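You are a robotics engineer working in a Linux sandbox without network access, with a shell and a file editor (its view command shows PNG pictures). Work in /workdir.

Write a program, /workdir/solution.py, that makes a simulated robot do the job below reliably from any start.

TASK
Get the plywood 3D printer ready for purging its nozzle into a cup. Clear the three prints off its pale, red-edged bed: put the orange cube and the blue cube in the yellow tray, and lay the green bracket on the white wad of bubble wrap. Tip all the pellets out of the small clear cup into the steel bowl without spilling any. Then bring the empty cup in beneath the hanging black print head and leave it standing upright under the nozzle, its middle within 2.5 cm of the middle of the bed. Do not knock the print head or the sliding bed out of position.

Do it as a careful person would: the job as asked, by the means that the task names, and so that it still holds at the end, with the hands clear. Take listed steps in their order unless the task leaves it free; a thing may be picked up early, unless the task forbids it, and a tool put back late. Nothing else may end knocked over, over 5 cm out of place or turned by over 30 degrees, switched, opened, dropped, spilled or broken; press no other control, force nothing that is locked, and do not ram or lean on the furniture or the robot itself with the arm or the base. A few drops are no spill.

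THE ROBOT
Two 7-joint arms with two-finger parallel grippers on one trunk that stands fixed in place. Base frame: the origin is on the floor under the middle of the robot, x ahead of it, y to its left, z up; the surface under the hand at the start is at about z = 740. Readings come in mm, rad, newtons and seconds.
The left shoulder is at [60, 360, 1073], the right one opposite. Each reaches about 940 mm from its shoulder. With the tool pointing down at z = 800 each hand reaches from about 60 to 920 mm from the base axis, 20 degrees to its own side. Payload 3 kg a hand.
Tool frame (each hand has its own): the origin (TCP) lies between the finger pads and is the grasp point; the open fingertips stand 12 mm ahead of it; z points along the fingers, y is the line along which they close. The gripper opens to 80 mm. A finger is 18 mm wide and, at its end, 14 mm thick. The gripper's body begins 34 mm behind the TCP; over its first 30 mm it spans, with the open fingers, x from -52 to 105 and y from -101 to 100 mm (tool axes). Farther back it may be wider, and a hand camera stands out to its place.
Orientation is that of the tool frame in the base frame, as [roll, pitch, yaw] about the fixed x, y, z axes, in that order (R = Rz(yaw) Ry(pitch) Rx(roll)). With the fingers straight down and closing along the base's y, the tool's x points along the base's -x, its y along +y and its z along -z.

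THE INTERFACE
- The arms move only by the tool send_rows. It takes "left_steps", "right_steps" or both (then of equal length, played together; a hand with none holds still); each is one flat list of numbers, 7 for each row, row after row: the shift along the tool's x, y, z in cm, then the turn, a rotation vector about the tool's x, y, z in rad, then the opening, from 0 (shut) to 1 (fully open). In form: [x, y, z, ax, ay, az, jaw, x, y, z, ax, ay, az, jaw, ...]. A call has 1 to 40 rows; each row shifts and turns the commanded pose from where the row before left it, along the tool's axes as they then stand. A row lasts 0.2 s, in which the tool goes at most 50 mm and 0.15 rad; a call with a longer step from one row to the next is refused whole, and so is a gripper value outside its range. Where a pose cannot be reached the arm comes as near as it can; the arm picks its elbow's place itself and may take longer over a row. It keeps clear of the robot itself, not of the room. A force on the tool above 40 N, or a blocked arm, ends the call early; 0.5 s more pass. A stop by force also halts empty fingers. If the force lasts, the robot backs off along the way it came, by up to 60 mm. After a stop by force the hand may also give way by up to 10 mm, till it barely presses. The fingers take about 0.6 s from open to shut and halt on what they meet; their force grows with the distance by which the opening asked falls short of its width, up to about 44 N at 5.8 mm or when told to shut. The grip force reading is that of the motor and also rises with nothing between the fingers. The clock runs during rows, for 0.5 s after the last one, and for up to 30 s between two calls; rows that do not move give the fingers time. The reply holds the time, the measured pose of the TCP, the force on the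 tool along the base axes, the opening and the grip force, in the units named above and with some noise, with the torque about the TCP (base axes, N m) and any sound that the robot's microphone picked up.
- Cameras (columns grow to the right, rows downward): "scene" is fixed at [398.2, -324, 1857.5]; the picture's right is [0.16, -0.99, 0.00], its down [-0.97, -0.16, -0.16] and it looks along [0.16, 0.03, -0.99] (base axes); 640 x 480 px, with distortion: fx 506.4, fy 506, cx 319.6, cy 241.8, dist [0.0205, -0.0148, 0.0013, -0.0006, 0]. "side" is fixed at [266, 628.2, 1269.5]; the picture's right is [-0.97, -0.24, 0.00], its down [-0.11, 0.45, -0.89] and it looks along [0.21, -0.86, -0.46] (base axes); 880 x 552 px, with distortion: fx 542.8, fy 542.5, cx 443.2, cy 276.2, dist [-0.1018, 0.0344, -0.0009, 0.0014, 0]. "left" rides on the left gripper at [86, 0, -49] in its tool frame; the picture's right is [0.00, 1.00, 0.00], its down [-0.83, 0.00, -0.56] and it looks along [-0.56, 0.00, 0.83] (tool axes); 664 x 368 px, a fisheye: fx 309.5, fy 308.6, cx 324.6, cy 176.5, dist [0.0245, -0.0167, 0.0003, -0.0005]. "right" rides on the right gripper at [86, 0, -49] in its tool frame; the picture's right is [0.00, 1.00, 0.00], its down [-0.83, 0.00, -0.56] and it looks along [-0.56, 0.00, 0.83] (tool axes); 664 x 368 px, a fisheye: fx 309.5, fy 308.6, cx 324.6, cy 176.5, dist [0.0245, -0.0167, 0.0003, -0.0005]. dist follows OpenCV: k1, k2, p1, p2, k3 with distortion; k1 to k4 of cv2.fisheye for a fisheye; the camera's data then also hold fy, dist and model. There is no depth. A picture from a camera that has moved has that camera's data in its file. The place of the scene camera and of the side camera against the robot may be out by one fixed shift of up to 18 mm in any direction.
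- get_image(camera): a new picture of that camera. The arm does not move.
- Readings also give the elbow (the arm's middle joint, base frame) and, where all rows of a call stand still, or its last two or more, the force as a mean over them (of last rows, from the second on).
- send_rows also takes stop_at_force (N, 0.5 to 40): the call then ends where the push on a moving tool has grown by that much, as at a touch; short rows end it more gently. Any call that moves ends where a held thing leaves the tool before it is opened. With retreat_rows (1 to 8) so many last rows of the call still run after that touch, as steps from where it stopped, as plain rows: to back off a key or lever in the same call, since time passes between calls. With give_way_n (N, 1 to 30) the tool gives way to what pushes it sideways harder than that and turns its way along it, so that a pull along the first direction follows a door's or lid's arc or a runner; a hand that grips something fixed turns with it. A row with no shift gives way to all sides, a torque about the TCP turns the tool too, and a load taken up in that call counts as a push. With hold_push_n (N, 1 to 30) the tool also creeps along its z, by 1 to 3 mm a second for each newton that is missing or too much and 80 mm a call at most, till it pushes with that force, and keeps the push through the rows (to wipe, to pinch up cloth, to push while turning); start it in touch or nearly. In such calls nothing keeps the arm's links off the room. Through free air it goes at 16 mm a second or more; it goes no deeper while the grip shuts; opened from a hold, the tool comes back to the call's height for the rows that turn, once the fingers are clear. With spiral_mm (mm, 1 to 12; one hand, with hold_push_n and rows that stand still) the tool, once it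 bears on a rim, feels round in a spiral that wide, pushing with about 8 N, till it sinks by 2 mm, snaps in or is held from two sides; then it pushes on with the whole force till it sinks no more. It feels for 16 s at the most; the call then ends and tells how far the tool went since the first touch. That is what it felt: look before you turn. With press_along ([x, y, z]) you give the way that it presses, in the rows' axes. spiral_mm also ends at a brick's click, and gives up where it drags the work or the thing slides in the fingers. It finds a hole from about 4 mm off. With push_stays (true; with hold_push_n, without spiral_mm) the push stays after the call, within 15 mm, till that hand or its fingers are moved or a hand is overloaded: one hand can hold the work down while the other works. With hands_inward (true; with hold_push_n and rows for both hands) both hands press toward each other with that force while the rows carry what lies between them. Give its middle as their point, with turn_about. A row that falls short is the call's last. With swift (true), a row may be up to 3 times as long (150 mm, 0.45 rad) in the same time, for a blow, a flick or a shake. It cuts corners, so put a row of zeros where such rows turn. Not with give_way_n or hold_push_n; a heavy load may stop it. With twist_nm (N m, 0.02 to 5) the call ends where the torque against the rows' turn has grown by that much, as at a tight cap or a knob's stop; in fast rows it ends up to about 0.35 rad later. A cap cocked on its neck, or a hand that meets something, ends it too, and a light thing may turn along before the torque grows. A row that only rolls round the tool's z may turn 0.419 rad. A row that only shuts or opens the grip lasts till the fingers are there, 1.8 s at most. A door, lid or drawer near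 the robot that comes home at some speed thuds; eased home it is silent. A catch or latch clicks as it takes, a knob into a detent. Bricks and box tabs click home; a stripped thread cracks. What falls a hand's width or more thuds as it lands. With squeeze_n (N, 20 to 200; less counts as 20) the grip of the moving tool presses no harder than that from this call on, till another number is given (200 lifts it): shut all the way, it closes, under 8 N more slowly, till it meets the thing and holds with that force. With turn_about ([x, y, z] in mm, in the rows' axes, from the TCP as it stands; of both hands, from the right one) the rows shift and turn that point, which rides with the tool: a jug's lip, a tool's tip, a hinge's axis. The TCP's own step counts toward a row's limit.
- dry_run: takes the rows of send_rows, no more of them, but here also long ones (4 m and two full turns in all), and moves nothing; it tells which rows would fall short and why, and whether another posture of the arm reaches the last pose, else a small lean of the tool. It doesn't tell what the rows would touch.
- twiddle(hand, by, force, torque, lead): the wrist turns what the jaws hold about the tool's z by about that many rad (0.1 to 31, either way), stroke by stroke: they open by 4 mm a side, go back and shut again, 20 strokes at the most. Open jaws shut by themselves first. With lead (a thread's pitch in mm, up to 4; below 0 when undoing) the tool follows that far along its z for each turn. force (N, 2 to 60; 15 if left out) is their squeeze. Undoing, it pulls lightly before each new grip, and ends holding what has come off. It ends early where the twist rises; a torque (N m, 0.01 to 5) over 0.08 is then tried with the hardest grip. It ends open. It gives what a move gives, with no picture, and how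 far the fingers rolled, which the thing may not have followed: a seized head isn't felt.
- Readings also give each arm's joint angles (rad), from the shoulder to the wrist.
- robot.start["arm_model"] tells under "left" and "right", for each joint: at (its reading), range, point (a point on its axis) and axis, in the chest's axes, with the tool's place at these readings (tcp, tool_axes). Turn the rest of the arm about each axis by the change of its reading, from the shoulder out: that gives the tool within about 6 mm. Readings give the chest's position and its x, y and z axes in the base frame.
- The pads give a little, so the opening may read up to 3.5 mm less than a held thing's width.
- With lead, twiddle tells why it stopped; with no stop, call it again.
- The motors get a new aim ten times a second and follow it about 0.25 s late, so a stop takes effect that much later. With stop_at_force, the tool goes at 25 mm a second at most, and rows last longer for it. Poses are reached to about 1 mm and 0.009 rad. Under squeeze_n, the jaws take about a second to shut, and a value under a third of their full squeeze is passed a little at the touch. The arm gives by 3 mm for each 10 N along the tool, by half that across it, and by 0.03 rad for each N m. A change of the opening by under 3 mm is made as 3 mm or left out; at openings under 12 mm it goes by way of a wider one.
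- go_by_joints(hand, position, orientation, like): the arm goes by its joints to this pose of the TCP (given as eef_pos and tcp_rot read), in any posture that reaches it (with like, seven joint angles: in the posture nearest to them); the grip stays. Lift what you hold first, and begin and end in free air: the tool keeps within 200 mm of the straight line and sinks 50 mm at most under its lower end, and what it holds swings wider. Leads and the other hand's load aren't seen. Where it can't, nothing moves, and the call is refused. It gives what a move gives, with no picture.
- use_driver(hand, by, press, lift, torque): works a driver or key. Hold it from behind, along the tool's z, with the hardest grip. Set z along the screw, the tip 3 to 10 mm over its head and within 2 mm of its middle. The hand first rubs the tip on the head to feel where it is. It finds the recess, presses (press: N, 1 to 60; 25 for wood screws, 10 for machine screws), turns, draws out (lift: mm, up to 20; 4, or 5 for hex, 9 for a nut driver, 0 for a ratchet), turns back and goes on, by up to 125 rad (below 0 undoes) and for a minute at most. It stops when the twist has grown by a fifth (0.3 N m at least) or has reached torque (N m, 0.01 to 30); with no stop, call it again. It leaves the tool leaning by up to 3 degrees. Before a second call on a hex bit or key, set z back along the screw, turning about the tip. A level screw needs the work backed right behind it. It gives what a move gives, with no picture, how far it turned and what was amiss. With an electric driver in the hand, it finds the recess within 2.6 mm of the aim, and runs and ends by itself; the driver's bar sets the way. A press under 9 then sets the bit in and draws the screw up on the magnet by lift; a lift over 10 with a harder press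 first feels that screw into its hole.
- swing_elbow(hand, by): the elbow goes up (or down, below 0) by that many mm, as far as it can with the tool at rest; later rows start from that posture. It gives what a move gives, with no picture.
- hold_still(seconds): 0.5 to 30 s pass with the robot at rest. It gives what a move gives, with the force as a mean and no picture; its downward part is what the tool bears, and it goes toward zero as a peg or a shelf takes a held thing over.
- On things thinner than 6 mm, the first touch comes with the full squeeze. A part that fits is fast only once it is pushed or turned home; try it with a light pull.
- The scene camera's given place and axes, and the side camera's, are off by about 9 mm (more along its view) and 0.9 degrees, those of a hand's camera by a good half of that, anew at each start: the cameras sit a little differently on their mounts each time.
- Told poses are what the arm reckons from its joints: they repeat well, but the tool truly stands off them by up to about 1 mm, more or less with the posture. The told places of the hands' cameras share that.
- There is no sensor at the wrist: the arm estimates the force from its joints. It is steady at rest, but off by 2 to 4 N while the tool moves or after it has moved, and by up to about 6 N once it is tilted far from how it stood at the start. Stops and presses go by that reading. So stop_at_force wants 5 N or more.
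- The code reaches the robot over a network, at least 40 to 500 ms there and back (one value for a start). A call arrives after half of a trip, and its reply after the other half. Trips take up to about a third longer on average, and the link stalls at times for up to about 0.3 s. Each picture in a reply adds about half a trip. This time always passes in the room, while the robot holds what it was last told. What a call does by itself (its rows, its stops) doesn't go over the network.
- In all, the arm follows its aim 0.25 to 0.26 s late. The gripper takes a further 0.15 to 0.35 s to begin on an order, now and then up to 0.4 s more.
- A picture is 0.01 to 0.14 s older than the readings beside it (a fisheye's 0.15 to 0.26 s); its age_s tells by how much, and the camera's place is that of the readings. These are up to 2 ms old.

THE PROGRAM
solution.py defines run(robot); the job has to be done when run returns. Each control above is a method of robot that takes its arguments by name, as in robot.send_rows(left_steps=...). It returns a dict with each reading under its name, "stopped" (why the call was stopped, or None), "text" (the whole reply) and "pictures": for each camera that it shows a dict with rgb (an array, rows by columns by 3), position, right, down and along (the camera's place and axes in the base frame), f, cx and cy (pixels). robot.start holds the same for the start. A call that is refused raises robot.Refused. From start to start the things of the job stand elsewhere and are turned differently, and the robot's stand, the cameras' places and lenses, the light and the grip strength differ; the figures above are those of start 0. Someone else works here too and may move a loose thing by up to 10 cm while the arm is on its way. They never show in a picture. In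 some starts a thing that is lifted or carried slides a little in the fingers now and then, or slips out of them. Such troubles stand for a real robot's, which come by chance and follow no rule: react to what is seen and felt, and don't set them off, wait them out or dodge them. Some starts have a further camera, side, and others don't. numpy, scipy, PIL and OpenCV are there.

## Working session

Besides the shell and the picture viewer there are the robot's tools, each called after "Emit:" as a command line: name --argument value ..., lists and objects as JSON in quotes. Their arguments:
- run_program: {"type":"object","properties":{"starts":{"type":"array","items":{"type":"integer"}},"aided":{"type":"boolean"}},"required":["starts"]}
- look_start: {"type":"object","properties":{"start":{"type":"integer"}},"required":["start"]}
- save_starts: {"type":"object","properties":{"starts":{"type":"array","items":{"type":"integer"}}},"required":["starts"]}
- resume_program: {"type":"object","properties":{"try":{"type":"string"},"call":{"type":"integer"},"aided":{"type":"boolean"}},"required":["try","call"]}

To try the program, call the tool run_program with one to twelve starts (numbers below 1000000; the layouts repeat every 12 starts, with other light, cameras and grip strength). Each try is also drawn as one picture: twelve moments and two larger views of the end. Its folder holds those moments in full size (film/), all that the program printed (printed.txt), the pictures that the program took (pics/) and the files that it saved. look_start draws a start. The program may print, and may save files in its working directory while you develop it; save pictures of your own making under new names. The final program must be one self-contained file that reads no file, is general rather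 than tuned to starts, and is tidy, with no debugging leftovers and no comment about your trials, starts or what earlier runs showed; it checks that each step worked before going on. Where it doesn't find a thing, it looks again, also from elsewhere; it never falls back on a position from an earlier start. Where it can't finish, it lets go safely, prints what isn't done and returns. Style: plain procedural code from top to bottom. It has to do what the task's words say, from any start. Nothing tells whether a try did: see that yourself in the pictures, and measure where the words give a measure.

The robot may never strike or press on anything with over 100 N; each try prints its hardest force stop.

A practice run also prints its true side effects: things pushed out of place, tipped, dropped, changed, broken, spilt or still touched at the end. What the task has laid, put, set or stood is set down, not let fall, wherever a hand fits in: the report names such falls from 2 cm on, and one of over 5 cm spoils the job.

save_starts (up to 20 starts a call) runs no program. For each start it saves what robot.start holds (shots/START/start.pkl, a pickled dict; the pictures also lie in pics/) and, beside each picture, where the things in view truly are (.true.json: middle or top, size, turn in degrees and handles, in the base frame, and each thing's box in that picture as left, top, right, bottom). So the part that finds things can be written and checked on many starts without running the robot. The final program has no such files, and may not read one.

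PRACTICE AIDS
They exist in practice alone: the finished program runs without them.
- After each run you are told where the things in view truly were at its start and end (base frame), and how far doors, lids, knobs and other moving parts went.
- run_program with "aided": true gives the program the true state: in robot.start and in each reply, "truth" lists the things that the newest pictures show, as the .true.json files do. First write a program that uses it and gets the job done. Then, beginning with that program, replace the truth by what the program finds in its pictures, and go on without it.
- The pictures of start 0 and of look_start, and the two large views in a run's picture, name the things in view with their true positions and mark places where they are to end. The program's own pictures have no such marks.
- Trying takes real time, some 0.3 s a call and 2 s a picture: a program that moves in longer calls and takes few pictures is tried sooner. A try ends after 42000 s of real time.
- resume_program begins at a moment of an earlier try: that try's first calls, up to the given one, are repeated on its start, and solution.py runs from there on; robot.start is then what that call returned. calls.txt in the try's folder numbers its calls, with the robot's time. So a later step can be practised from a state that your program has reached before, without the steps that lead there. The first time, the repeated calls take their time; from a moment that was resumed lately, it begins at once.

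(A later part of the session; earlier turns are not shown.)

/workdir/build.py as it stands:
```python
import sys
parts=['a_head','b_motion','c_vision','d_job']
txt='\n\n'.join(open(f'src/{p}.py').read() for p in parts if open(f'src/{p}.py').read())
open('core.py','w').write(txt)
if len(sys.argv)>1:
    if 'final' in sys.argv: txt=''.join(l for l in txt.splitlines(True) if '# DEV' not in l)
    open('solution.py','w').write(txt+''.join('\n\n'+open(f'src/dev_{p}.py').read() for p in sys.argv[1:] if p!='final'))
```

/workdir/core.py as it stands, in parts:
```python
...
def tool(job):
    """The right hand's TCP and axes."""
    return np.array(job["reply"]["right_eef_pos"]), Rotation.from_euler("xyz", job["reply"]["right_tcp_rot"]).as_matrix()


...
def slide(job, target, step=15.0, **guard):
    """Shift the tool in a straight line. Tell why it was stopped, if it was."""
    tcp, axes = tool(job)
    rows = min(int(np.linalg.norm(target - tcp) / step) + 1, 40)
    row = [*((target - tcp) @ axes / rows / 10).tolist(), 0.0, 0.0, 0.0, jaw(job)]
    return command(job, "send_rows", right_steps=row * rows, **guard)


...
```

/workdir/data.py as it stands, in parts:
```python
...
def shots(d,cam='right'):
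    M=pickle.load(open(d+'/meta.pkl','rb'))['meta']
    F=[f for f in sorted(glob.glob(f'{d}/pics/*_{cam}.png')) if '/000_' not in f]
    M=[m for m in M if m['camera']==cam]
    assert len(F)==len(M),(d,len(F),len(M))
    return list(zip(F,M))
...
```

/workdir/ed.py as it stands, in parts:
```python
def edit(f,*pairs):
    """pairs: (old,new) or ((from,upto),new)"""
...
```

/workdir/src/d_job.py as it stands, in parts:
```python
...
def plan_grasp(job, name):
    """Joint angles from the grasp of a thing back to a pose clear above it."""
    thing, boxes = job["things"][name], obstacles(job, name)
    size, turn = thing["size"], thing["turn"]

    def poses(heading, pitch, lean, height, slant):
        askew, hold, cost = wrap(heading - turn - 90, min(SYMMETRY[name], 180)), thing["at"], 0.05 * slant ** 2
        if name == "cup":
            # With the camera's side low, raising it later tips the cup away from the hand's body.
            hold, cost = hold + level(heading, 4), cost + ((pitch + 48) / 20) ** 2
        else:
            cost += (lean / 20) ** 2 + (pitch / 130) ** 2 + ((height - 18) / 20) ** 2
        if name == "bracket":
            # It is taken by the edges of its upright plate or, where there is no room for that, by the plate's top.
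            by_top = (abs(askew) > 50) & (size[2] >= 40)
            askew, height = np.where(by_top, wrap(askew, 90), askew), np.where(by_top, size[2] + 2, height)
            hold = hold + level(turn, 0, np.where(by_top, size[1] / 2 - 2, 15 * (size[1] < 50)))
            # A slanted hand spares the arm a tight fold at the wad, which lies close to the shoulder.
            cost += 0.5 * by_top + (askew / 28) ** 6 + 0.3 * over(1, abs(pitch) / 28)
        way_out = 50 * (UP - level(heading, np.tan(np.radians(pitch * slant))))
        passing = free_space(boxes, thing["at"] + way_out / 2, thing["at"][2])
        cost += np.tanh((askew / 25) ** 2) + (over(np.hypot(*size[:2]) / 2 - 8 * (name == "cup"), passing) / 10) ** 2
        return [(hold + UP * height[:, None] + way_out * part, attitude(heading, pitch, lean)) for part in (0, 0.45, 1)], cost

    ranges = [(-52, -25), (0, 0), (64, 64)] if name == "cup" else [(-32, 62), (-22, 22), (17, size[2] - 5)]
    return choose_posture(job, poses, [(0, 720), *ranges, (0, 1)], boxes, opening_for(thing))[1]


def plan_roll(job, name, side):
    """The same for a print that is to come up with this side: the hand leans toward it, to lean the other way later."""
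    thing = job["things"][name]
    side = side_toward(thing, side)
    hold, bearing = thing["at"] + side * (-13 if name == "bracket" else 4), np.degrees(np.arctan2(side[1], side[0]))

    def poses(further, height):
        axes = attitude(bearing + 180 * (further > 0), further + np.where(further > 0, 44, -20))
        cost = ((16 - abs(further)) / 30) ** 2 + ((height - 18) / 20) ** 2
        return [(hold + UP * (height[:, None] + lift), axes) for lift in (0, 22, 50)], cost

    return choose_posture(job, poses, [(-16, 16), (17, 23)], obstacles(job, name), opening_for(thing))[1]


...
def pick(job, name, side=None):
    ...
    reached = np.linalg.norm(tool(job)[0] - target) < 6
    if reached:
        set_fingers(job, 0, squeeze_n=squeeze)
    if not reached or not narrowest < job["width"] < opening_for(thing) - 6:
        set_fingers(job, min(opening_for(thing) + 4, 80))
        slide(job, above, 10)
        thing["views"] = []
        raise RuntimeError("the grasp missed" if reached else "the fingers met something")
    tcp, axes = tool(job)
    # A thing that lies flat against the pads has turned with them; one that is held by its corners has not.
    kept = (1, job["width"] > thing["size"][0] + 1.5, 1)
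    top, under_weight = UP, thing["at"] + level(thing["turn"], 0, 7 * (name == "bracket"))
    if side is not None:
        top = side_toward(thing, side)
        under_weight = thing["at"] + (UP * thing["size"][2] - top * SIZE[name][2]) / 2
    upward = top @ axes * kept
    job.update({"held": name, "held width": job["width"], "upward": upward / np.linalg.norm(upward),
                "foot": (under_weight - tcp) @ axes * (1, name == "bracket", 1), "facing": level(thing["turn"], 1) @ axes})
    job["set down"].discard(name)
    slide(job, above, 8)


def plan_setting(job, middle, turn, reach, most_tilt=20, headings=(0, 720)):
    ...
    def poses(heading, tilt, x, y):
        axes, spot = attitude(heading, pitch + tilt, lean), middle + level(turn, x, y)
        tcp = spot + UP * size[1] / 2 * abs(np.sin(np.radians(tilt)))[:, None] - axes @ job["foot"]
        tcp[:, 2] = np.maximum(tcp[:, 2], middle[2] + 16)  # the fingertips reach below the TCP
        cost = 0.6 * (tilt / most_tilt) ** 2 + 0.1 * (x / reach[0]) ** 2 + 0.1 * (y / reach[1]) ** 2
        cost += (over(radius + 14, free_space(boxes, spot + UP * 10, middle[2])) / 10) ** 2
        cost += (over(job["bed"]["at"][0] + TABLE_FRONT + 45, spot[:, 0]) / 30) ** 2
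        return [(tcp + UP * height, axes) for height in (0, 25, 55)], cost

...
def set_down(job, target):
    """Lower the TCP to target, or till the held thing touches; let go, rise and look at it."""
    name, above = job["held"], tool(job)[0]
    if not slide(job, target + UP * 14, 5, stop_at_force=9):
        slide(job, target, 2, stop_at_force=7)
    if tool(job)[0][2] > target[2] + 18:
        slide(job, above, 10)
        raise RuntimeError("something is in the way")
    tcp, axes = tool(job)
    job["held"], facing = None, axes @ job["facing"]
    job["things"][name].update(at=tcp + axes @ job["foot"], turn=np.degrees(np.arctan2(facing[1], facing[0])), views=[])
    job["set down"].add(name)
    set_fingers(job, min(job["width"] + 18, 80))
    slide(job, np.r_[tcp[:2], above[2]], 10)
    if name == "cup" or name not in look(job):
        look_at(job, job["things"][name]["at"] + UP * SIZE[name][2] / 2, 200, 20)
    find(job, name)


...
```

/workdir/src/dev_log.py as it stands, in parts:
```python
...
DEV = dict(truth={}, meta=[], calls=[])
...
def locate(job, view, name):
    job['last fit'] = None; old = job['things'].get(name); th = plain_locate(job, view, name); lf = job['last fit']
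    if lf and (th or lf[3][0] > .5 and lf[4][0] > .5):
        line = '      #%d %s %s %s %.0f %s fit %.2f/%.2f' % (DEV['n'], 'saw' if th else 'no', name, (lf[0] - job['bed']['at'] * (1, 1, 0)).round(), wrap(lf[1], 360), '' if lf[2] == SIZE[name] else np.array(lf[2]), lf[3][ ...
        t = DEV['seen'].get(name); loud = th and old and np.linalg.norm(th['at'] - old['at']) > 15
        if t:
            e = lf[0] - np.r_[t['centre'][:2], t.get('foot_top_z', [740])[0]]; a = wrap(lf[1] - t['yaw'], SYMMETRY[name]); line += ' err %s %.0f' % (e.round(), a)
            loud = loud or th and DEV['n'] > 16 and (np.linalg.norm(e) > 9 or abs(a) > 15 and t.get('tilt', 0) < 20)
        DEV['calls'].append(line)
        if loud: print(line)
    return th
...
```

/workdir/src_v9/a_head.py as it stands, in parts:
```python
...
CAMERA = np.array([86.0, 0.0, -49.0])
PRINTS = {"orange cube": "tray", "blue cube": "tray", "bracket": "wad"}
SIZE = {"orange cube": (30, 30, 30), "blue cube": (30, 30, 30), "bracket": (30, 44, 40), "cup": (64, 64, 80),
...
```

```bash
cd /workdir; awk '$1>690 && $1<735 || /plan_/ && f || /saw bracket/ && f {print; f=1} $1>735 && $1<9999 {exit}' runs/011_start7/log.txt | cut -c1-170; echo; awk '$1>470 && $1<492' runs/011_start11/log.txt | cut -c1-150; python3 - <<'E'
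import data as D
for f,m in D.shots('runs/011_start7'):
    if 675<m['time']<735: print(f,m['time'],m['truth']['bed']['centre'],'bed' in m['seen'],m['truth']['bracket'])
E
```

```text
690.6 #386 go_b [683.0, -396.0, 881.5] w63.8 F[-1.0, -0.5, 0.3] q[0.79, 0.61, -0.81, 2.1, -0.09, 0.41, 1.3] dev elbow 0 wrist 2 
      #388 saw bracket [-69.  17. 812.] -63 [40. 44. 30.] fit 0.97/1.00 err [0. 1. 0.] 10
695.5 #389 send [682.9, -398.4, 831.6] w63.8 F[-0.1, -1.3, 0.9] q[0.73, 0.71, -0.74, 2.08, -0.05, 0.33, 1.31]  
697.7 #390 send [682.8, -398.4, 831.6] w44.0 F[-0.1, -1.4, 0.8] q[0.73, 0.71, -0.74, 2.08, -0.05, 0.33, 1.31]  
699.7 #391 send [683.0, -396.1, 881.4] w44.0 F[-0.2, -0.2, -1.1] q[0.79, 0.61, -0.81, 2.1, -0.09, 0.41, 1.3]  
699.7 picked bracket roll  44.0
    plan_setting [643.1 -13.4  -1.9 -12.5]
701.5 #392 go_b [675.6, -394.7, 873.5] w44.0 F[0.7, -2.3, -1.2] q[0.74, 0.59, -0.74, 2.08, -0.31, 0.5, 0.74] dev elbow 4 wrist 3 
703.1 #393 go_b [671.3, -397.1, 870.9] w44.0 F[0.5, -1.1, -1.8] q[0.7, 0.59, -0.69, 2.05, -0.48, 0.59, 0.16] dev elbow 3 wrist 1 
704.7 #394 go_b [669.6, -403.7, 874.0] w44.0 F[0.1, -1.2, -1.1] q[0.64, 0.57, -0.61, 2.03, -0.68, 0.68, -0.41] dev elbow 6 wrist 3 
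706.3 #395 go_b [673.2, -413.2, 882.9] w44.0 F[0.6, -1.8, -1.4] q[0.61, 0.57, -0.58, 2.0, -0.84, 0.77, -1.01] dev elbow 4 wrist 1 
708.7 #396 send [673.9, -412.6, 842.6] w44.0 F[0.4, -1.2, -0.3] q[0.59, 0.66, -0.56, 1.98, -0.85, 0.71, -0.96]  
711.0 #397 send [672.3, -412.5, 828.5] w44.0 F[0.2, -3.2, 1.9] q[0.59, 0.69, -0.56, 1.98, -0.85, 0.69, -0.93]  
712.4 #398 send [672.1, -413.6, 828.7] w61.7 F[-1.0, -3.9, 2.9] q[0.59, 0.69, -0.56, 1.97, -0.85, 0.7, -0.94]  
714.2 #399 send [672.7, -411.4, 881.7] w62.0 F[0.7, -1.1, -2.4] q[0.6, 0.57, -0.56, 2.0, -0.85, 0.77, -1.01]  
715.4 lies bracket [677.0, -416.0, 832.0] 0
715.4 MOVED bed [745.0, -405.0, 804.0] None -> [753.0, -405.0, 804.0] None None tcp [ 673. -412.  882.]
      #401 saw bracket [-68. -11. 812.] 104  fit 1.01/1.00 err [1. 2. 0.] -0
719.3 #402 send [672.8, -411.5, 881.5] w54.0 F[0.6, -1.1, -2.4] q[0.6, 0.57, -0.56, 2.0, -0.85, 0.77, -1.01]  
    plan_grasp [188.6 -19.1   4.2  20.4   0.1]
720.8 #403 go_b [658.6, -367.3, 878.8] w54.0 F[1.0, -1.5, -2.2] q[0.53, 0.48, -0.44, 2.04, -0.64, 0.75, -0.74] dev elbow 4 wrist 2 
722.0 #404 go_b [648.6, -319.7, 887.2] w54.0 F[0.0, -1.7, -1.0] q[0.51, 0.42, -0.38, 2.06, -0.37, 0.73, -0.51] dev elbow 2 wrist 1 
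723.9 #405 go_b [662.1, -418.0, 883.0] w54.0 F[1.7, 0.4, -0.1] q[-0.04, 0.36, -0.04, 2.25, 0.11, 0.19, -0.32] dev elbow 1 wrist 2 
      #407 saw bracket [-67. -12. 812.] 104  fit 0.76/1.00 err [1. 1. 0.] -0
729.3 #408 send [664.7, -417.8, 831.9] w54.0 F[1.5, -0.3, 1.3] q[-0.06, 0.49, -0.02, 2.22, 0.13, 0.09, -0.34]  
731.0 #409 send [664.7, -417.7, 831.5] w30.0 F[1.1, -0.1, 0.7] q[-0.06, 0.49, -0.02, 2.22, 0.13, 0.09, -0.34]  
733.0 #410 send [661.7, -418.3, 883.2] w30.0 F[1.6, -1.2, -0.4] q[-0.04, 0.36, -0.04, 2.25, 0.11, 0.19, -0.32]  
733.0 picked bracket plain  30.0
    plan_setting [ 1.6 -1.3 -1.6  0. ]

472.1 #246 send [625.7, -441.5, 832.7] w67.8 F[0.9, -0.5, 1.1] q[0.75, 0.62, -0.8, 2.25, -0.16, 0.3, 1.47]  
473.7 #247 send [625.6, -441.7, 832.6] w44.0 F[1.1, -0.6, 1.0] q[0.74, 0.62, -0.8, 2.25, -0.16, 0.3, 1.47]  
475.7 #248 send [626.5, -440.5, 881.4] w44.0 F[1.5, -1.4, 0.9] q[0.83, 0.51, -0.9, 2.27, -0.21, 0.4, 1.46]  
475.7 picked bracket roll  44.0
477.6 #249 go_b [600.2, -423.3, 870.2] w44.0 F[2.7, 0.2, 1.1] q[0.75, 0.41, -0.8, 2.33, -0.46, 0.43, 0.87] dev elbow 1 wrist 1 
479.2 #250 go_b [579.4, -407.0, 871.3] w44.0 F[3.0, -1.5, 1.8] q[0.66, 0.31, -0.68, 2.38, -0.72, 0.47, 0.28] dev elbow 1 wrist 1 
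480.8 #251 go_b [598.1, -435.7, 872.0] w44.0 F[1.4, -0.2, 1.3] q[0.41, 0.33, -0.46, 2.31, -1.08, 0.55, -0.26] dev elbow 1 wrist 1 
482.3 #252 go_b [625.1, -466.6, 883.2] w44.0 F[2.4, -1.2, 2.2] q[0.2, 0.35, -0.28, 2.24, -1.43, 0.62, -0.82] dev elbow 1 wrist 1 
484.7 #253 send [625.4, -467.1, 841.8] w44.0 F[3.0, -1.3, 1.8] q[0.19, 0.45, -0.28, 2.2, -1.49, 0.6, -0.72]  
486.7 #254 send [625.1, -466.9, 827.7] w44.0 F[2.4, -1.7, 2.6] q[0.19, 0.49, -0.28, 2.18, -1.51, 0.59, -0.69]  
488.7 #255 send [625.1, -466.9, 827.7] w62.0 F[2.6, -1.6, 2.8] q[0.19, 0.49, -0.28, 2.18, -1.51, 0.59, -0.69]  
490.5 #256 send [624.7, -466.7, 882.9] w62.0 F[2.1, 0.3, -1.3] q[0.19, 0.35, -0.28, 2.24, -1.42, 0.62, -0.83]  
491.6 lies bracket [627.0, -468.0, 832.0] 0
runs/011_start7/pics/429_right.png 679.4 [745.0, -405.0, 804.0] True {'name': 'printed bracket', 'centre': [676.0, -387.0, 827.0], 'size': [30.0, 44.0, 40.0], 'yaw': -73.0, 'tilt': 90, 'foot_top_z': [812.0, 842.0]}
runs/011_start7/pics/437_right.png 691.7 [745.0, -405.0, 804.0] True {'name': 'printed bracket', 'centre': [676.0, -387.0, 827.0], 'size': [30.0, 44.0, 40.0], 'yaw': -73.0, 'tilt': 90, 'foot_top_z': [812.0, 842.0]}
runs/011_start7/pics/451_right.png 715.4 [753.0, -405.0, 804.0] True {'name': 'printed bracket', 'centre': [677.0, -416.0, 832.0], 'size': [30.0, 44.0, 40.0], 'yaw': 104.0, 'tilt': 0, 'foot_top_z': [812.0, 852.0]}
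runs/011_start7/pics/457_right.png 725.0 [753.0, -405.0, 804.0] True {'name': 'printed bracket', 'centre': [677.0, -416.0, 832.0], 'size': [30.0, 44.0, 40.0], 'yaw': 104.0, 'tilt': 0, 'foot_top_z': [812.0, 852.0]}
```

```bash
cd /workdir; python3 - <<'E'
from ed import edit
edit('src/a_head.py',('PRINTS = {','LOWEST = 19.0  # the least height of the TCP at which the fingertips keep off the sliding bed\nPRINTS = {'))
edit('src/d_job.py',('(17, size[2] - 5)','(LOWEST, size[2] - 5)'),('(17, 23)','(LOWEST, 24)'),('(height - 18) / 20','(height - LOWEST) / 20'),
('middle[2] + 16)  # the fingertips reach below the TCP','middle[2] + LOWEST)'),
(('    if tool(job)[0][2] > target[2] + 18:','    job["held"], facing'),'''    tcp, axes = tool(job)
    # A thing that has slid down in the fingers touches early, but not by more than they overlapped it.
    if tcp[2] - target[2] > job["things"][name]["size"][2] + axes[2] @ job["foot"] + 14:
        slide(job, above, 10)
        raise RuntimeError("something is in the way")
'''))
edit('src/dev_log.py',("loud = th and old and np","loud = DEV['n'] > 30 and th and old and np"))
E
python3 build.py log; timeout 500 python3 mock.py 0 3 | cut -c1-250
```

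```text
== 0 Done.
  calls 129 sim 210 cpu 9 g312,36,-1,19 s9,-0 g168,-29,0,23 s215,1 g276,27,2,19 s195,-2 g58,-47,0,64 p245,3 s152,0 
    []
== 1 Done.
  calls 125 sim 207 cpu 10 g77,9,1,19 s260,2 g136,-21,0,20 s179,0 g360,54,6,23 s138,-3 g18,-48,0,64 p242,2!0.2 s138,0 
    [':rows:desk 0.50']
== 2 Done.
  calls 142 sim 232 cpu 12 g342,38,2,20 s12,0 g283,46,1,22 s0,-13 g2,55,3,20 s208,-0 g62,-49,0,64 p280,2 s148,0 
    []
== 3 Done.
  calls 136 sim 225 cpu 8 g176,-27,-4,21 s276,1 g149,-18,-1,23 s207,-0 g4,43,-2,20 s213,1 g42,-47,0,64 p235,9 s146,0 
    [':rows:desk 0.03']
```

Emit:
run_program --starts '[24,25,26,27,28,29,30,31,32,33,34,35]' --aided true

```text
start 24: the program ran to its end; ended at 286 s after 176 calls; force stops 0; side effects: none; picture: runs/012_start24/film.png
truly, at the start (base frame, mm): test cube middle [818.0, -481.0, 827.0], turned 43.0 degrees; kitting tray floor top [492.0, 109.0, 743.0], turned 10.0 degrees; test cube middle [797.0, -538.0, 827.0], turned -7.0 degrees; printed bracket middle [692.0, -355.0, 832.0], turned 4.0 degrees; wad of bubble wrap middle [387.0, -484.0, 775.0], turned -98.0 degrees; pellet cup middle [497.0, -181.0, 780.0], turned 168.0 degrees; sorting bowl middle [455.0, -59.0, 763.0], turned 95.0 degrees; plywood printer bed middle [795.0, -455.0, 804.0], slid to 60.0 (shut -60.0, open 60.0); bike load selector dial middle [286.0, -591.0, 1100.0], turned to 0.0 degrees (shut 0.0, open 120.0); small carton middle [521.0, -362.0, 782.0], turned -90.0 degrees; bike desk middle [178.0, -750.0, 1136.0], slid to -0.0 (shut 0.0, open 100.0); kitting tray middle [492.0, 109.0, 755.0], turned 10.0 degrees; tape roll middle [486.0, -628.0, 752.0], turned -90.0 degrees; used glove middle [346.0, -664.0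, 746.0], turned 110.0 degrees; ear muffs middle [585.0, -623.0, 809.0], turned -20.0 degrees; bike desk clamp knob middle [140.0, -693.0, 847.0], turned to 180.0 degrees (shut 0.0, open 180.0)
truly, at the end (base frame, mm): test cube middle [504.0, 116.0, 759.0], turned 76.0 degrees; kitting tray floor top [492.0, 109.0, 743.0], turned 10.0 degrees; test cube middle [449.0, 106.0, 759.0], turned 7.0 degrees; printed bracket middle [380.0, -489.0, 826.0], turned -51.0 degrees; wad of bubble wrap middle [387.0, -484.0, 775.0], turned -98.0 degrees; pellet cup middle [793.0, -456.0, 852.0], turned -91.0 degrees; sorting bowl middle [455.0, -59.0, 763.0], turned 95.0 degrees; plywood printer bed middle [795.0, -455.0, 804.0], slid to 60.0 (shut -60.0, open 60.0); small carton middle [521.0, -362.0, 782.0], turned -90.0 degrees; plywood printer power switch middle [839.0, -283.0, 1034.0], turned to -0.0 degrees (shut 0.0, open 50.0); plywood printer print head middle [776.0, -455.0, 1132.0], slid to 0.0 (shut -120.0, open 120.0); plywood printer gantry middle [809.0, -460.0, 1130.0], slid to 240.0 (shut 0.0, open 250.0); kitting tray middle [492.0, 109.0, 755.0], turned 10.0 degrees
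truly, parts that move: plywood printer bed slides from -60 (shut) to 60 (open) mm: 60 at the start, 60 to 60 on the way, 60 at the end; bike load selector dial turns from 0 (shut) to 120 (open) degrees: 0 at the start, 0 to 0 on the way, 0 at the end; bike desk slides from 0 (shut) to 100 (open) mm: -0 at the start, -0 to -0 on the way, -0 at the end; bike desk clamp knob turns from 0 (shut) to 180 (open) degrees: 180 at the start, 180 to 180 on the way, 180 at the end; plywood printer print head slides from -120 (shut) to 120 (open) mm: 0 at the start, 0 to 0 on the way, 0 at the end; plywood printer power switch turns from 0 (shut) to 50 (open) degrees: -0 at the start, -0 to -0 on the way, -0 at the end; plywood printer gantry slides from 0 (shut) to 250 (open) mm: 240 at the start, 240 to 240 on the way, 240 at the end; plywood printer home button slides from 0 (shut) to 3 (open) mm: -0 at the start, -0 to -0 on the way, -0 at the end
 35.4 bed [ 795.5 -455.5  812. ] -0.2 [-2.  -0.6  9.6 -0.4  0.6 -0.2]
 90.2 lies orange cube [504.0, 116.0, 759.0] 0
137.4 lies blue cube [449.0, 106.0, 759.0] 0
178.9 lies bracket [380.0, -489.0, 826.0] 6
249.1 flecks 0.13
249.1 flecks 10.41
275.6 lies cup [793.0, -456.0, 852.0] 0
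Done.
cpu 55

start 25: the program ran to its end; ended at 328 s after 192 calls; force stops 0; side effects: none; picture: runs/012_start25/film.png
truly, at the start (base frame, mm): test cube middle [581.0, -491.0, 827.0], turned 76.0 degrees; kitting tray floor top [319.0, 118.0, 743.0], turned -161.0 degrees; test cube middle [619.0, -387.0, 827.0], turned -43.0 degrees; printed bracket middle [764.0, -413.0, 832.0], turned 88.0 degrees; wad of bubble wrap middle [301.0, -406.0, 775.0], turned -88.0 degrees; pellet cup middle [258.0, -209.0, 780.0], turned -103.0 degrees; sorting bowl middle [332.0, -84.0, 763.0], turned -6.0 degrees; plywood printer bed middle [695.0, -455.0, 804.0], slid to 60.0 (shut -60.0, open 60.0); plywood printer print head middle [676.0, -455.0, 1132.0], slid to 0.0 (shut -120.0, open 120.0); plywood printer gantry middle [709.0, -460.0, 1130.0], slid to 240.0 (shut 0.0, open 250.0); plywood printer power switch middle [739.0, -283.0, 1034.0], turned to -0.0 degrees (shut 0.0, open 50.0); filament feed tube middle [486.0, -779.0, 1250.0]; small carton middle [421.0, -362.0, 782.0], turned -90.0 degrees; ear muffs middle [485.0, -623.0, 809.0], turned -20.0 degrees; plywood printer home button middle [745.0, -595.0, 1237.0], slid to -0.0 (shut 0.0, open 3.0); packed sleeping bag middle [835.0, 0.0, 1103.0], turned -90.0 degrees
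truly, at the end (base frame, mm): test cube middle [326.0, 116.0, 759.0], turned -58.0 degrees; kitting tray floor top [319.0, 118.0, 743.0], turned -161.0 degrees; test cube middle [275.0, 102.0, 759.0], turned 33.0 degrees; printed bracket middle [290.0, -404.0, 826.0], turned -124.0 degrees; wad of bubble wrap middle [301.0, -406.0, 775.0], turned -88.0 degrees; pellet cup middle [689.0, -454.0, 852.0], turned 17.0 degrees; sorting bowl middle [332.0, -84.0, 763.0], turned -6.0 degrees; plywood printer bed middle [695.0, -455.0, 804.0], slid to 60.0 (shut -60.0, open 60.0); small carton middle [421.0, -362.0, 782.0], turned -90.0 degrees; plywood printer power switch middle [739.0, -283.0, 1034.0], turned to -0.0 degrees (shut 0.0, open 50.0); plywood printer print head middle [676.0, -455.0, 1132.0], slid to 0.0 (shut -120.0, open 120.0); plywood printer gantry middle [709.0, -460.0, 1130.0], slid to 240.0 (shut 0.0, open 250.0)
truly, parts that move: plywood printer bed slides from -60 (shut) to 60 (open) mm: 60 at the start, 60 to 60 on the way, 60 at the end; plywood printer print head slides from -120 (shut) to 120 (open) mm: 0 at the start, 0 to 0 on the way, 0 at the end; plywood printer gantry slides from 0 (shut) to 250 (open) mm: 240 at the start, 240 to 240 on the way, 240 at the end; plywood printer power switch turns from 0 (shut) to 50 (open) degrees: -0 at the start, -0 to -0 on the way, -0 at the end; plywood printer home button slides from 0 (shut) to 3 (open) mm: -0 at the start, -0 to -0 on the way, -0 at the end; bike desk clamp knob turns from 0 (shut) to 180 (open) degrees: 180 at the start, 180 to 180 on the way, 180 at the end
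 32.5 bed [ 694.9 -455.2  812. ] 0.0 [-1.2 -5.1 -0.3 -0.6 -0.1 -0.2]
 64.0 MOVED blue cube [619.0, -387.0, 827.0] -43.0 -> [641.0, -465.0, 827.0] -42.0 0 tcp [ 607. -369.  986.]
      #39 saw blue cube [-54. -10. 812.] 48  fit 0.99/1.00 err [-1. -0. -0.] -0
116.0 lies orange cube [326.0, 116.0, 759.0] 0
160.6 lies blue cube [275.0, 102.0, 759.0] 0
200.2 in hand bracket off [ 0.9 -3.7  0.8] tilt 3/2
213.3 lies bracket [290.0, -404.0, 826.0] 6
294.7 flecks 0.12
294.7 flecks 9.55
319.1 lies cup [689.0, -454.0, 852.0] 0
Done.
cpu 74

start 26: the program ran to its end; ended at 361 s after 174 calls; force stops 0; side effects: none; picture: runs/012_start26/film.png
truly, at the start (base frame, mm): test cube middle [726.0, -316.0, 827.0], turned -112.0 degrees; kitting tray floor top [470.0, 180.0, 743.0], turned 0.0 degrees; test cube middle [722.0, -486.0, 827.0], turned -168.0 degrees; printed bracket middle [788.0, -364.0, 832.0], turned -5.0 degrees; wad of bubble wrap middle [337.0, -434.0, 775.0], turned -98.0 degrees; pellet cup middle [460.0, -167.0, 780.0], turned -34.0 degrees; sorting bowl middle [359.0, 35.0, 763.0], turned 91.0 degrees; plywood printer bed middle [745.0, -405.0, 804.0], slid to 60.0 (shut -60.0, open 60.0); bike load selector dial middle [236.0, -541.0, 1100.0], turned to 0.0 degrees (shut 0.0, open 120.0); small carton middle [471.0, -312.0, 782.0], turned -90.0 degrees; plywood printer print head middle [726.0, -405.0, 1132.0], slid to 0.0 (shut -120.0, open 120.0); packed sleeping bag middle [885.0, 50.0, 1103.0], turned -90.0 degrees; bike desk middle [128.0, -700.0, 1136.0], slid to -0.0 (shut 0.0, open 100.0); kitting tray middle [470.0, 180.0, 755.0], turned 0.0 degrees; tape roll middle [436.0, -578.0, 752.0], turned -90.0 degrees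; plywood printer power switch middle [789.0, -233.0, 1034.0], turned to -0.0 degrees (shut 0.0, open 50.0)
truly, at the end (base frame, mm): test cube middle [469.0, 182.0, 759.0], turned -9.0 degrees; kitting tray floor top [470.0, 180.0, 743.0], turned 0.0 degrees; test cube middle [519.0, 177.0, 759.0], turned 167.0 degrees; printed bracket middle [331.0, -429.0, 826.0], turned -150.0 degrees; wad of bubble wrap middle [337.0, -434.0, 775.0], turned -98.0 degrees; pellet cup middle [743.0, -405.0, 852.0], turned 16.0 degrees; sorting bowl middle [359.0, 35.0, 763.0], turned 91.0 degrees; plywood printer bed middle [745.0, -405.0, 804.0], slid to 60.0 (shut -60.0, open 60.0); small carton middle [471.0, -312.0, 782.0], turned -90.0 degrees; plywood printer power switch middle [789.0, -233.0, 1034.0], turned to -0.0 degrees (shut 0.0, open 50.0); plywood printer print head middle [726.0, -405.0, 1132.0], slid to 0.0 (shut -120.0, open 120.0); plywood printer gantry middle [759.0, -410.0, 1130.0], slid to 240.0 (shut 0.0, open 250.0); kitting tray middle [470.0, 180.0, 755.0], turned 0.0 degrees
truly, parts that move: plywood printer bed slides from -60 (shut) to 60 (open) mm: 60 at the start, 60 to 60 on the way, 60 at the end; bike load selector dial turns from 0 (shut) to 120 (open) degrees: 0 at the start, 0 to 0 on the way, 0 at the end; plywood printer print head slides from -120 (shut) to 120 (open) mm: 0 at the start, 0 to 0 on the way, 0 at the end; bike desk slides from 0 (shut) to 100 (open) mm: -0 at the start, -0 to -0 on the way, -0 at the end; plywood printer power switch turns from 0 (shut) to 50 (open) degrees: -0 at the start, -0 to -0 on the way, -0 at the end; plywood printer gantry slides from 0 (shut) to 250 (open) mm: 240 at the start, 240 to 240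 on the way, 240 at the end; plywood printer home button slides from 0 (shut) to 3 (open) mm: -0 at the start, -0 to -0 on the way, -0 at the end; bike desk clamp knob turns from 0 (shut) to 180 (open) degrees: 180 at the start, 180 to 180 on the way, 180 at the end
 43.4 bed [ 745.5 -403.9  812. ] 0.1 [  1.    4.6 -11.7  -0.2   0.2   0.2]
111.2 lies orange cube [469.0, 182.0, 759.0] 0
168.5 lies blue cube [519.0, 177.0, 759.0] 0
210.5 in hand bracket off [ 2.3 -2.1  2.4] tilt 0/0
223.0 lies bracket [331.0, -429.0, 826.0] 6
312.9 flecks 0.11
312.9 flecks 10.34
348.5 lies cup [743.0, -405.0, 852.0] 0
Done.
cpu 57

start 27: the program ran to its end; ended at 1321 s after 625 calls; force stops 0; side effects: cube tipped; picture: runs/012_start27/film.png
truly, at the start (base frame, mm): test cube middle [739.0, -486.0, 827.0], turned 166.0 degrees; kitting tray floor top [470.0, 130.0, 743.0], turned 0.0 degrees; test cube middle [705.0, -569.0, 827.0], turned -29.0 degrees; printed bracket middle [772.0, -422.0, 832.0], turned -89.0 degrees; wad of bubble wrap middle [337.0, -484.0, 775.0], turned -98.0 degrees; pellet cup middle [414.0, -223.0, 780.0], turned 16.0 degrees; sorting bowl middle [427.0, -78.0, 763.0], turned 151.0 degrees; plywood printer bed middle [745.0, -455.0, 804.0], slid to 60.0 (shut -60.0, open 60.0); bike load selector dial middle [236.0, -591.0, 1100.0], turned to 0.0 degrees (shut 0.0, open 120.0); bike desk middle [128.0, -750.0, 1136.0], slid to -0.0 (shut 0.0, open 100.0); kitting tray middle [470.0, 130.0, 755.0], turned 0.0 degrees; packed sleeping bag middle [885.0, 0.0, 1103.0], turned -90.0 degrees; small carton middle [471.0, -362.0, 782.0], turned -90.0 degrees; plywood printer power switch middle [789.0, -283.0, 1034.0], turned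 to -0.0 degrees (shut 0.0, open 50.0); filament feed tube middle [536.0, -779.0, 1250.0]; plywood printer print head middle [726.0, -455.0, 1132.0], slid to 0.0 (shut -120.0, open 120.0)
truly, at the end (base frame, mm): test cube middle [481.0, 124.0, 759.0], turned -102.0 degrees; kitting tray floor top [470.0, 130.0, 743.0], turned 0.0 degrees; test cube middle [533.0, -374.0, 755.0], turned 113.0 degrees; printed bracket middle [345.0, -480.0, 828.0], turned 111.0 degrees; wad of bubble wrap middle [337.0, -484.0, 775.0], turned -98.0 degrees; pellet cup middle [414.0, -223.0, 780.0], turned 16.0 degrees; sorting bowl middle [427.0, -78.0, 763.0], turned 151.0 degrees; plywood printer bed middle [745.0, -455.0, 804.0], slid to 60.0 (shut -60.0, open 60.0); small carton middle [471.0, -362.0, 782.0], turned -90.0 degrees; plywood printer power switch middle [789.0, -283.0, 1034.0], turned to -0.0 degrees (shut 0.0, open 50.0); plywood printer print head middle [726.0, -455.0, 1132.0], slid to 0.0 (shut -120.0, open 120.0); plywood printer gantry middle [759.0, -460.0, 1130.0], slid to 240.0 (shut 0.0, open 250.0)
truly, parts that move: plywood printer bed slides from -60 (shut) to 60 (open) mm: 60 at the start, 60 to 60 on the way, 60 at the end; bike load selector dial turns from 0 (shut) to 120 (open) degrees: 0 at the start, 0 to 0 on the way, 0 at the end; bike desk slides from 0 (shut) to 100 (open) mm: -0 at the start, -0 to -0 on the way, -0 at the end; plywood printer power switch turns from 0 (shut) to 50 (open) degrees: -0 at the start, -0 to -0 on the way, -0 at the end; plywood printer print head slides from -120 (shut) to 120 (open) mm: 0 at the start, 0 to 0 on the way, 0 at the end; bike desk clamp knob turns from 0 (shut) to 180 (open) degrees: 180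 at the start, 180 to 180 on the way, 180 at the end; plywood printer gantry slides from 0 (shut) to 250 (open) mm: 240 at the start, 240 to 240 on the way, 240 at the end; plywood printer home button slides from 0 (shut) to 3 (open) mm: -0 at the start, -0 to -0 on the way, -0 at the end
ube: the blue cube is not where it was.
Clearing the blue cube: the arm has no room there.
534.9 lies bracket [345.0, -480.0, 828.0] 6
Righting the blue cube: the blue cube is not where it was.
Righting the blue cube: the blue cube is not where it was.
Righting the blue cube: the blue cube is not where it was.
Clearing the blue cube: the arm has no room there.
Righting the blue cube: the blue cube is not where it was.
Righting the blue cube: the blue cube is not where it was.
Righting the blue cube: the blue cube is not where it was.
Clearing the blue cube: the arm has no room there.
Righting the blue cube: the blue cube is not where it was.
Righting the blue cube: the blue cube is not where it was.
Righting the blue cube: the blue cube is not where it was.
Clearing the blue cube: the arm has no room there.
Righting the blue cube: the blue cube is not where it was.
Righting the blue cube: the blue cube is not where it was.
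Righting the blue cube: the blue cube is not where it was.
Clearing the blue cube: the arm has no room there.
Righting the blue cube: the blue cube is not where it was.
Righting the blue cube: the blue cube is not where it was.
Righting the blue cube: the blue cube is not where it was.
Clearing the blue cube: the arm has no room there.
Righting the blue cube: the blue cube is not where it was.
Righting the blue cube: the blue cube is not where it was.
Righting the blue cube: the blue cube is not where it was.
Clearing the blue cube: the arm has no room there.
Righting the blue cube: the blue cube is not where it was.
Righting the blue cube: the blue cube is not where it was.
Righting the blue cube: the blue cube is not where it was.
Clearing the blue cube: the arm has no room there.
Righting the blue cube: the blue cube is not where it was.
Righting the blue cube: the blue cube is not where it was.
Righting the blue cube: the blue cube is not where it was.
Clearing the blue cube: the arm has no room there.
Righting the blue cube: the blue cube is not where it was.
Righting the blue cube: the blue cube is not where it was.
Righting the blue cube: the blue cube is not where it was.
Clearing the blue cube: the arm has no room there.
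Righting the blue cube: the blue cube is not where it was.
Righting the blue cube: the blue cube is not where it was.
Righting the blue cube: the blue cube is not where it was.
Clearing the blue cube: the arm has no room there.
Not done: blue cube to the tray; pellets into the bowl; cup under the nozzle
cpu 489

start 28: the program ran to its end; ended at 305 s after 184 calls; force stops 0; side effects: none; picture: runs/012_start28/film.png
truly, at the start (base frame, mm): test cube middle [697.0, -522.0, 827.0], turned 120.0 degrees; kitting tray floor top [362.0, 189.0, 743.0], turned 8.0 degrees; test cube middle [716.0, -421.0, 827.0], turned -35.0 degrees; printed bracket middle [738.0, -337.0, 832.0], turned 154.0 degrees; wad of bubble wrap middle [337.0, -434.0, 775.0], turned -98.0 degrees; pellet cup middle [337.0, -1.0, 780.0], turned 36.0 degrees; sorting bowl middle [470.0, -31.0, 763.0], turned 74.0 degrees; plywood printer bed middle [745.0, -405.0, 804.0], slid to 60.0 (shut -60.0, open 60.0); bike load selector dial middle [236.0, -541.0, 1100.0], turned to 0.0 degrees (shut 0.0, open 120.0); small carton middle [471.0, -312.0, 782.0], turned -90.0 degrees; bike desk middle [128.0, -700.0, 1136.0], slid to -0.0 (shut 0.0, open 100.0); tape roll middle [436.0, -578.0, 752.0], turned -90.0 degrees; kitting tray middle [362.0, 189.0, 755.0], turned 8.0 degrees; used glove middle [296.0, -614.0, 746.0], turned 110.0 degrees; bike desk clamp knob middle [90.0, -643.0, 847.0], turned to 180.0 degrees (shut 0.0, open 180.0); ear muffs middle [535.0, -573.0, 809.0], turned -20.0 degrees
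truly, at the end (base frame, mm): test cube middle [365.0, 181.0, 759.0], turned -131.0 degrees; kitting tray floor top [362.0, 189.0, 743.0], turned 8.0 degrees; test cube middle [309.0, 184.0, 759.0], turned 14.0 degrees; printed bracket middle [334.0, -435.0, 826.0], turned 4.0 degrees; wad of bubble wrap middle [337.0, -434.0, 775.0], turned -98.0 degrees; pellet cup middle [742.0, -404.0, 852.0], turned 143.0 degrees; sorting bowl middle [470.0, -31.0, 763.0], turned 74.0 degrees; plywood printer bed middle [745.0, -405.0, 804.0], slid to 60.0 (shut -60.0, open 60.0); small carton middle [471.0, -312.0, 782.0], turned -90.0 degrees; plywood printer power switch middle [789.0, -233.0, 1034.0], turned to -0.0 degrees (shut 0.0, open 50.0); plywood printer print head middle [726.0, -405.0, 1132.0], slid to 0.0 (shut -120.0, open 120.0); plywood printer gantry middle [759.0, -410.0, 1130.0], slid to 240.0 (shut 0.0, open 250.0)
truly, parts that move: plywood printer bed slides from -60 (shut) to 60 (open) mm: 60 at the start, 60 to 60 on the way, 60 at the end; bike load selector dial turns from 0 (shut) to 120 (open) degrees: 0 at the start, 0 to 0 on the way, 0 at the end; bike desk slides from 0 (shut) to 100 (open) mm: -0 at the start, -0 to -0 on the way, -0 at the end; bike desk clamp knob turns from 0 (shut) to 180 (open) degrees: 180 at the start, 180 to 180 on the way, 180 at the end; plywood printer print head slides from -120 (shut) to 120 (open) mm: 0 at the start, 0 to 0 on the way, 0 at the end; plywood printer gantry slides from 0 (shut) to 250 (open) mm: 240 at the start, 240 to 240 on the way, 240 at the end; plywood printer power switch turns from 0 (shut) to 50 (open) degrees: -0 at the start, -0 to -0 on the way, -0 at the end; plywood printer home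 button slides from 0 (shut) to 3 (open) mm: -0 at the start, -0 to -0 on the way, -0 at the end
 31.8 bed [ 745.  -403.8  812. ] 0.1 [ 4.1  2.5  5.2 -0.2 -0.3  0.1]
115.2 lies orange cube [365.0, 181.0, 759.0] 0
158.0 lies blue cube [309.0, 184.0, 759.0] 0
200.2 lies bracket [334.0, -435.0, 826.0] 6
272.7 flecks 0.10
272.7 flecks 9.74
295.5 lies cup [742.0, -404.0, 852.0] 0
Done.
cpu 66

start 29: the program ran to its end; ended at 365 s after 184 calls; force stops 0; side effects: none; picture: runs/012_start29/film.png
truly, at the start (base frame, mm): test cube middle [749.0, -365.0, 827.0], turned 0.0 degrees; kitting tray floor top [470.0, 180.0, 743.0], turned 0.0 degrees; test cube middle [800.0, -443.0, 827.0], turned -2.0 degrees; printed bracket middle [691.0, -397.0, 832.0], turned -155.0 degrees; wad of bubble wrap middle [337.0, -434.0, 775.0], turned -98.0 degrees; pellet cup middle [464.0, -140.0, 780.0], turned -107.0 degrees; sorting bowl middle [379.0, 23.0, 763.0], turned -166.0 degrees; plywood printer bed middle [745.0, -405.0, 804.0], slid to 60.0 (shut -60.0, open 60.0); plywood printer print head middle [726.0, -405.0, 1132.0], slid to 0.0 (shut -120.0, open 120.0); plywood printer gantry middle [759.0, -410.0, 1130.0], slid to 240.0 (shut 0.0, open 250.0); bike load selector dial middle [236.0, -541.0, 1100.0], turned to 0.0 degrees (shut 0.0, open 120.0); filament feed tube middle [536.0, -729.0, 1250.0]; plywood printer home button middle [795.0, -545.0, 1237.0], slid to -0.0 (shut 0.0, open 3.0); ear muffs middle [535.0, -573.0, 809.0], turned -20.0 degrees; small carton middle [471.0, -312.0, 782.0], turned -90.0 degrees; plywood printer power switch middle [789.0, -233.0, 1034.0], turned to -0.0 degrees (shut 0.0, open 50.0)
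truly, at the end (base frame, mm): test cube middle [483.0, 176.0, 759.0], turned -85.0 degrees; kitting tray floor top [470.0, 180.0, 743.0], turned 0.0 degrees; test cube middle [416.0, 185.0, 759.0], turned -8.0 degrees; printed bracket middle [343.0, -432.0, 827.0], turned 100.0 degrees; wad of bubble wrap middle [337.0, -434.0, 775.0], turned -98.0 degrees; pellet cup middle [741.0, -407.0, 852.0], turned -27.0 degrees; sorting bowl middle [379.0, 23.0, 763.0], turned -166.0 degrees; plywood printer bed middle [745.0, -405.0, 804.0], slid to 60.0 (shut -60.0, open 60.0); small carton middle [471.0, -312.0, 782.0], turned -90.0 degrees; plywood printer power switch middle [789.0, -233.0, 1034.0], turned to -0.0 degrees (shut 0.0, open 50.0); plywood printer print head middle [726.0, -405.0, 1132.0], slid to 0.0 (shut -120.0, open 120.0); plywood printer gantry middle [759.0, -410.0, 1130.0], slid to 240.0 (shut 0.0, open 250.0); kitting tray middle [470.0, 180.0, 755.0], turned 0.0 degrees
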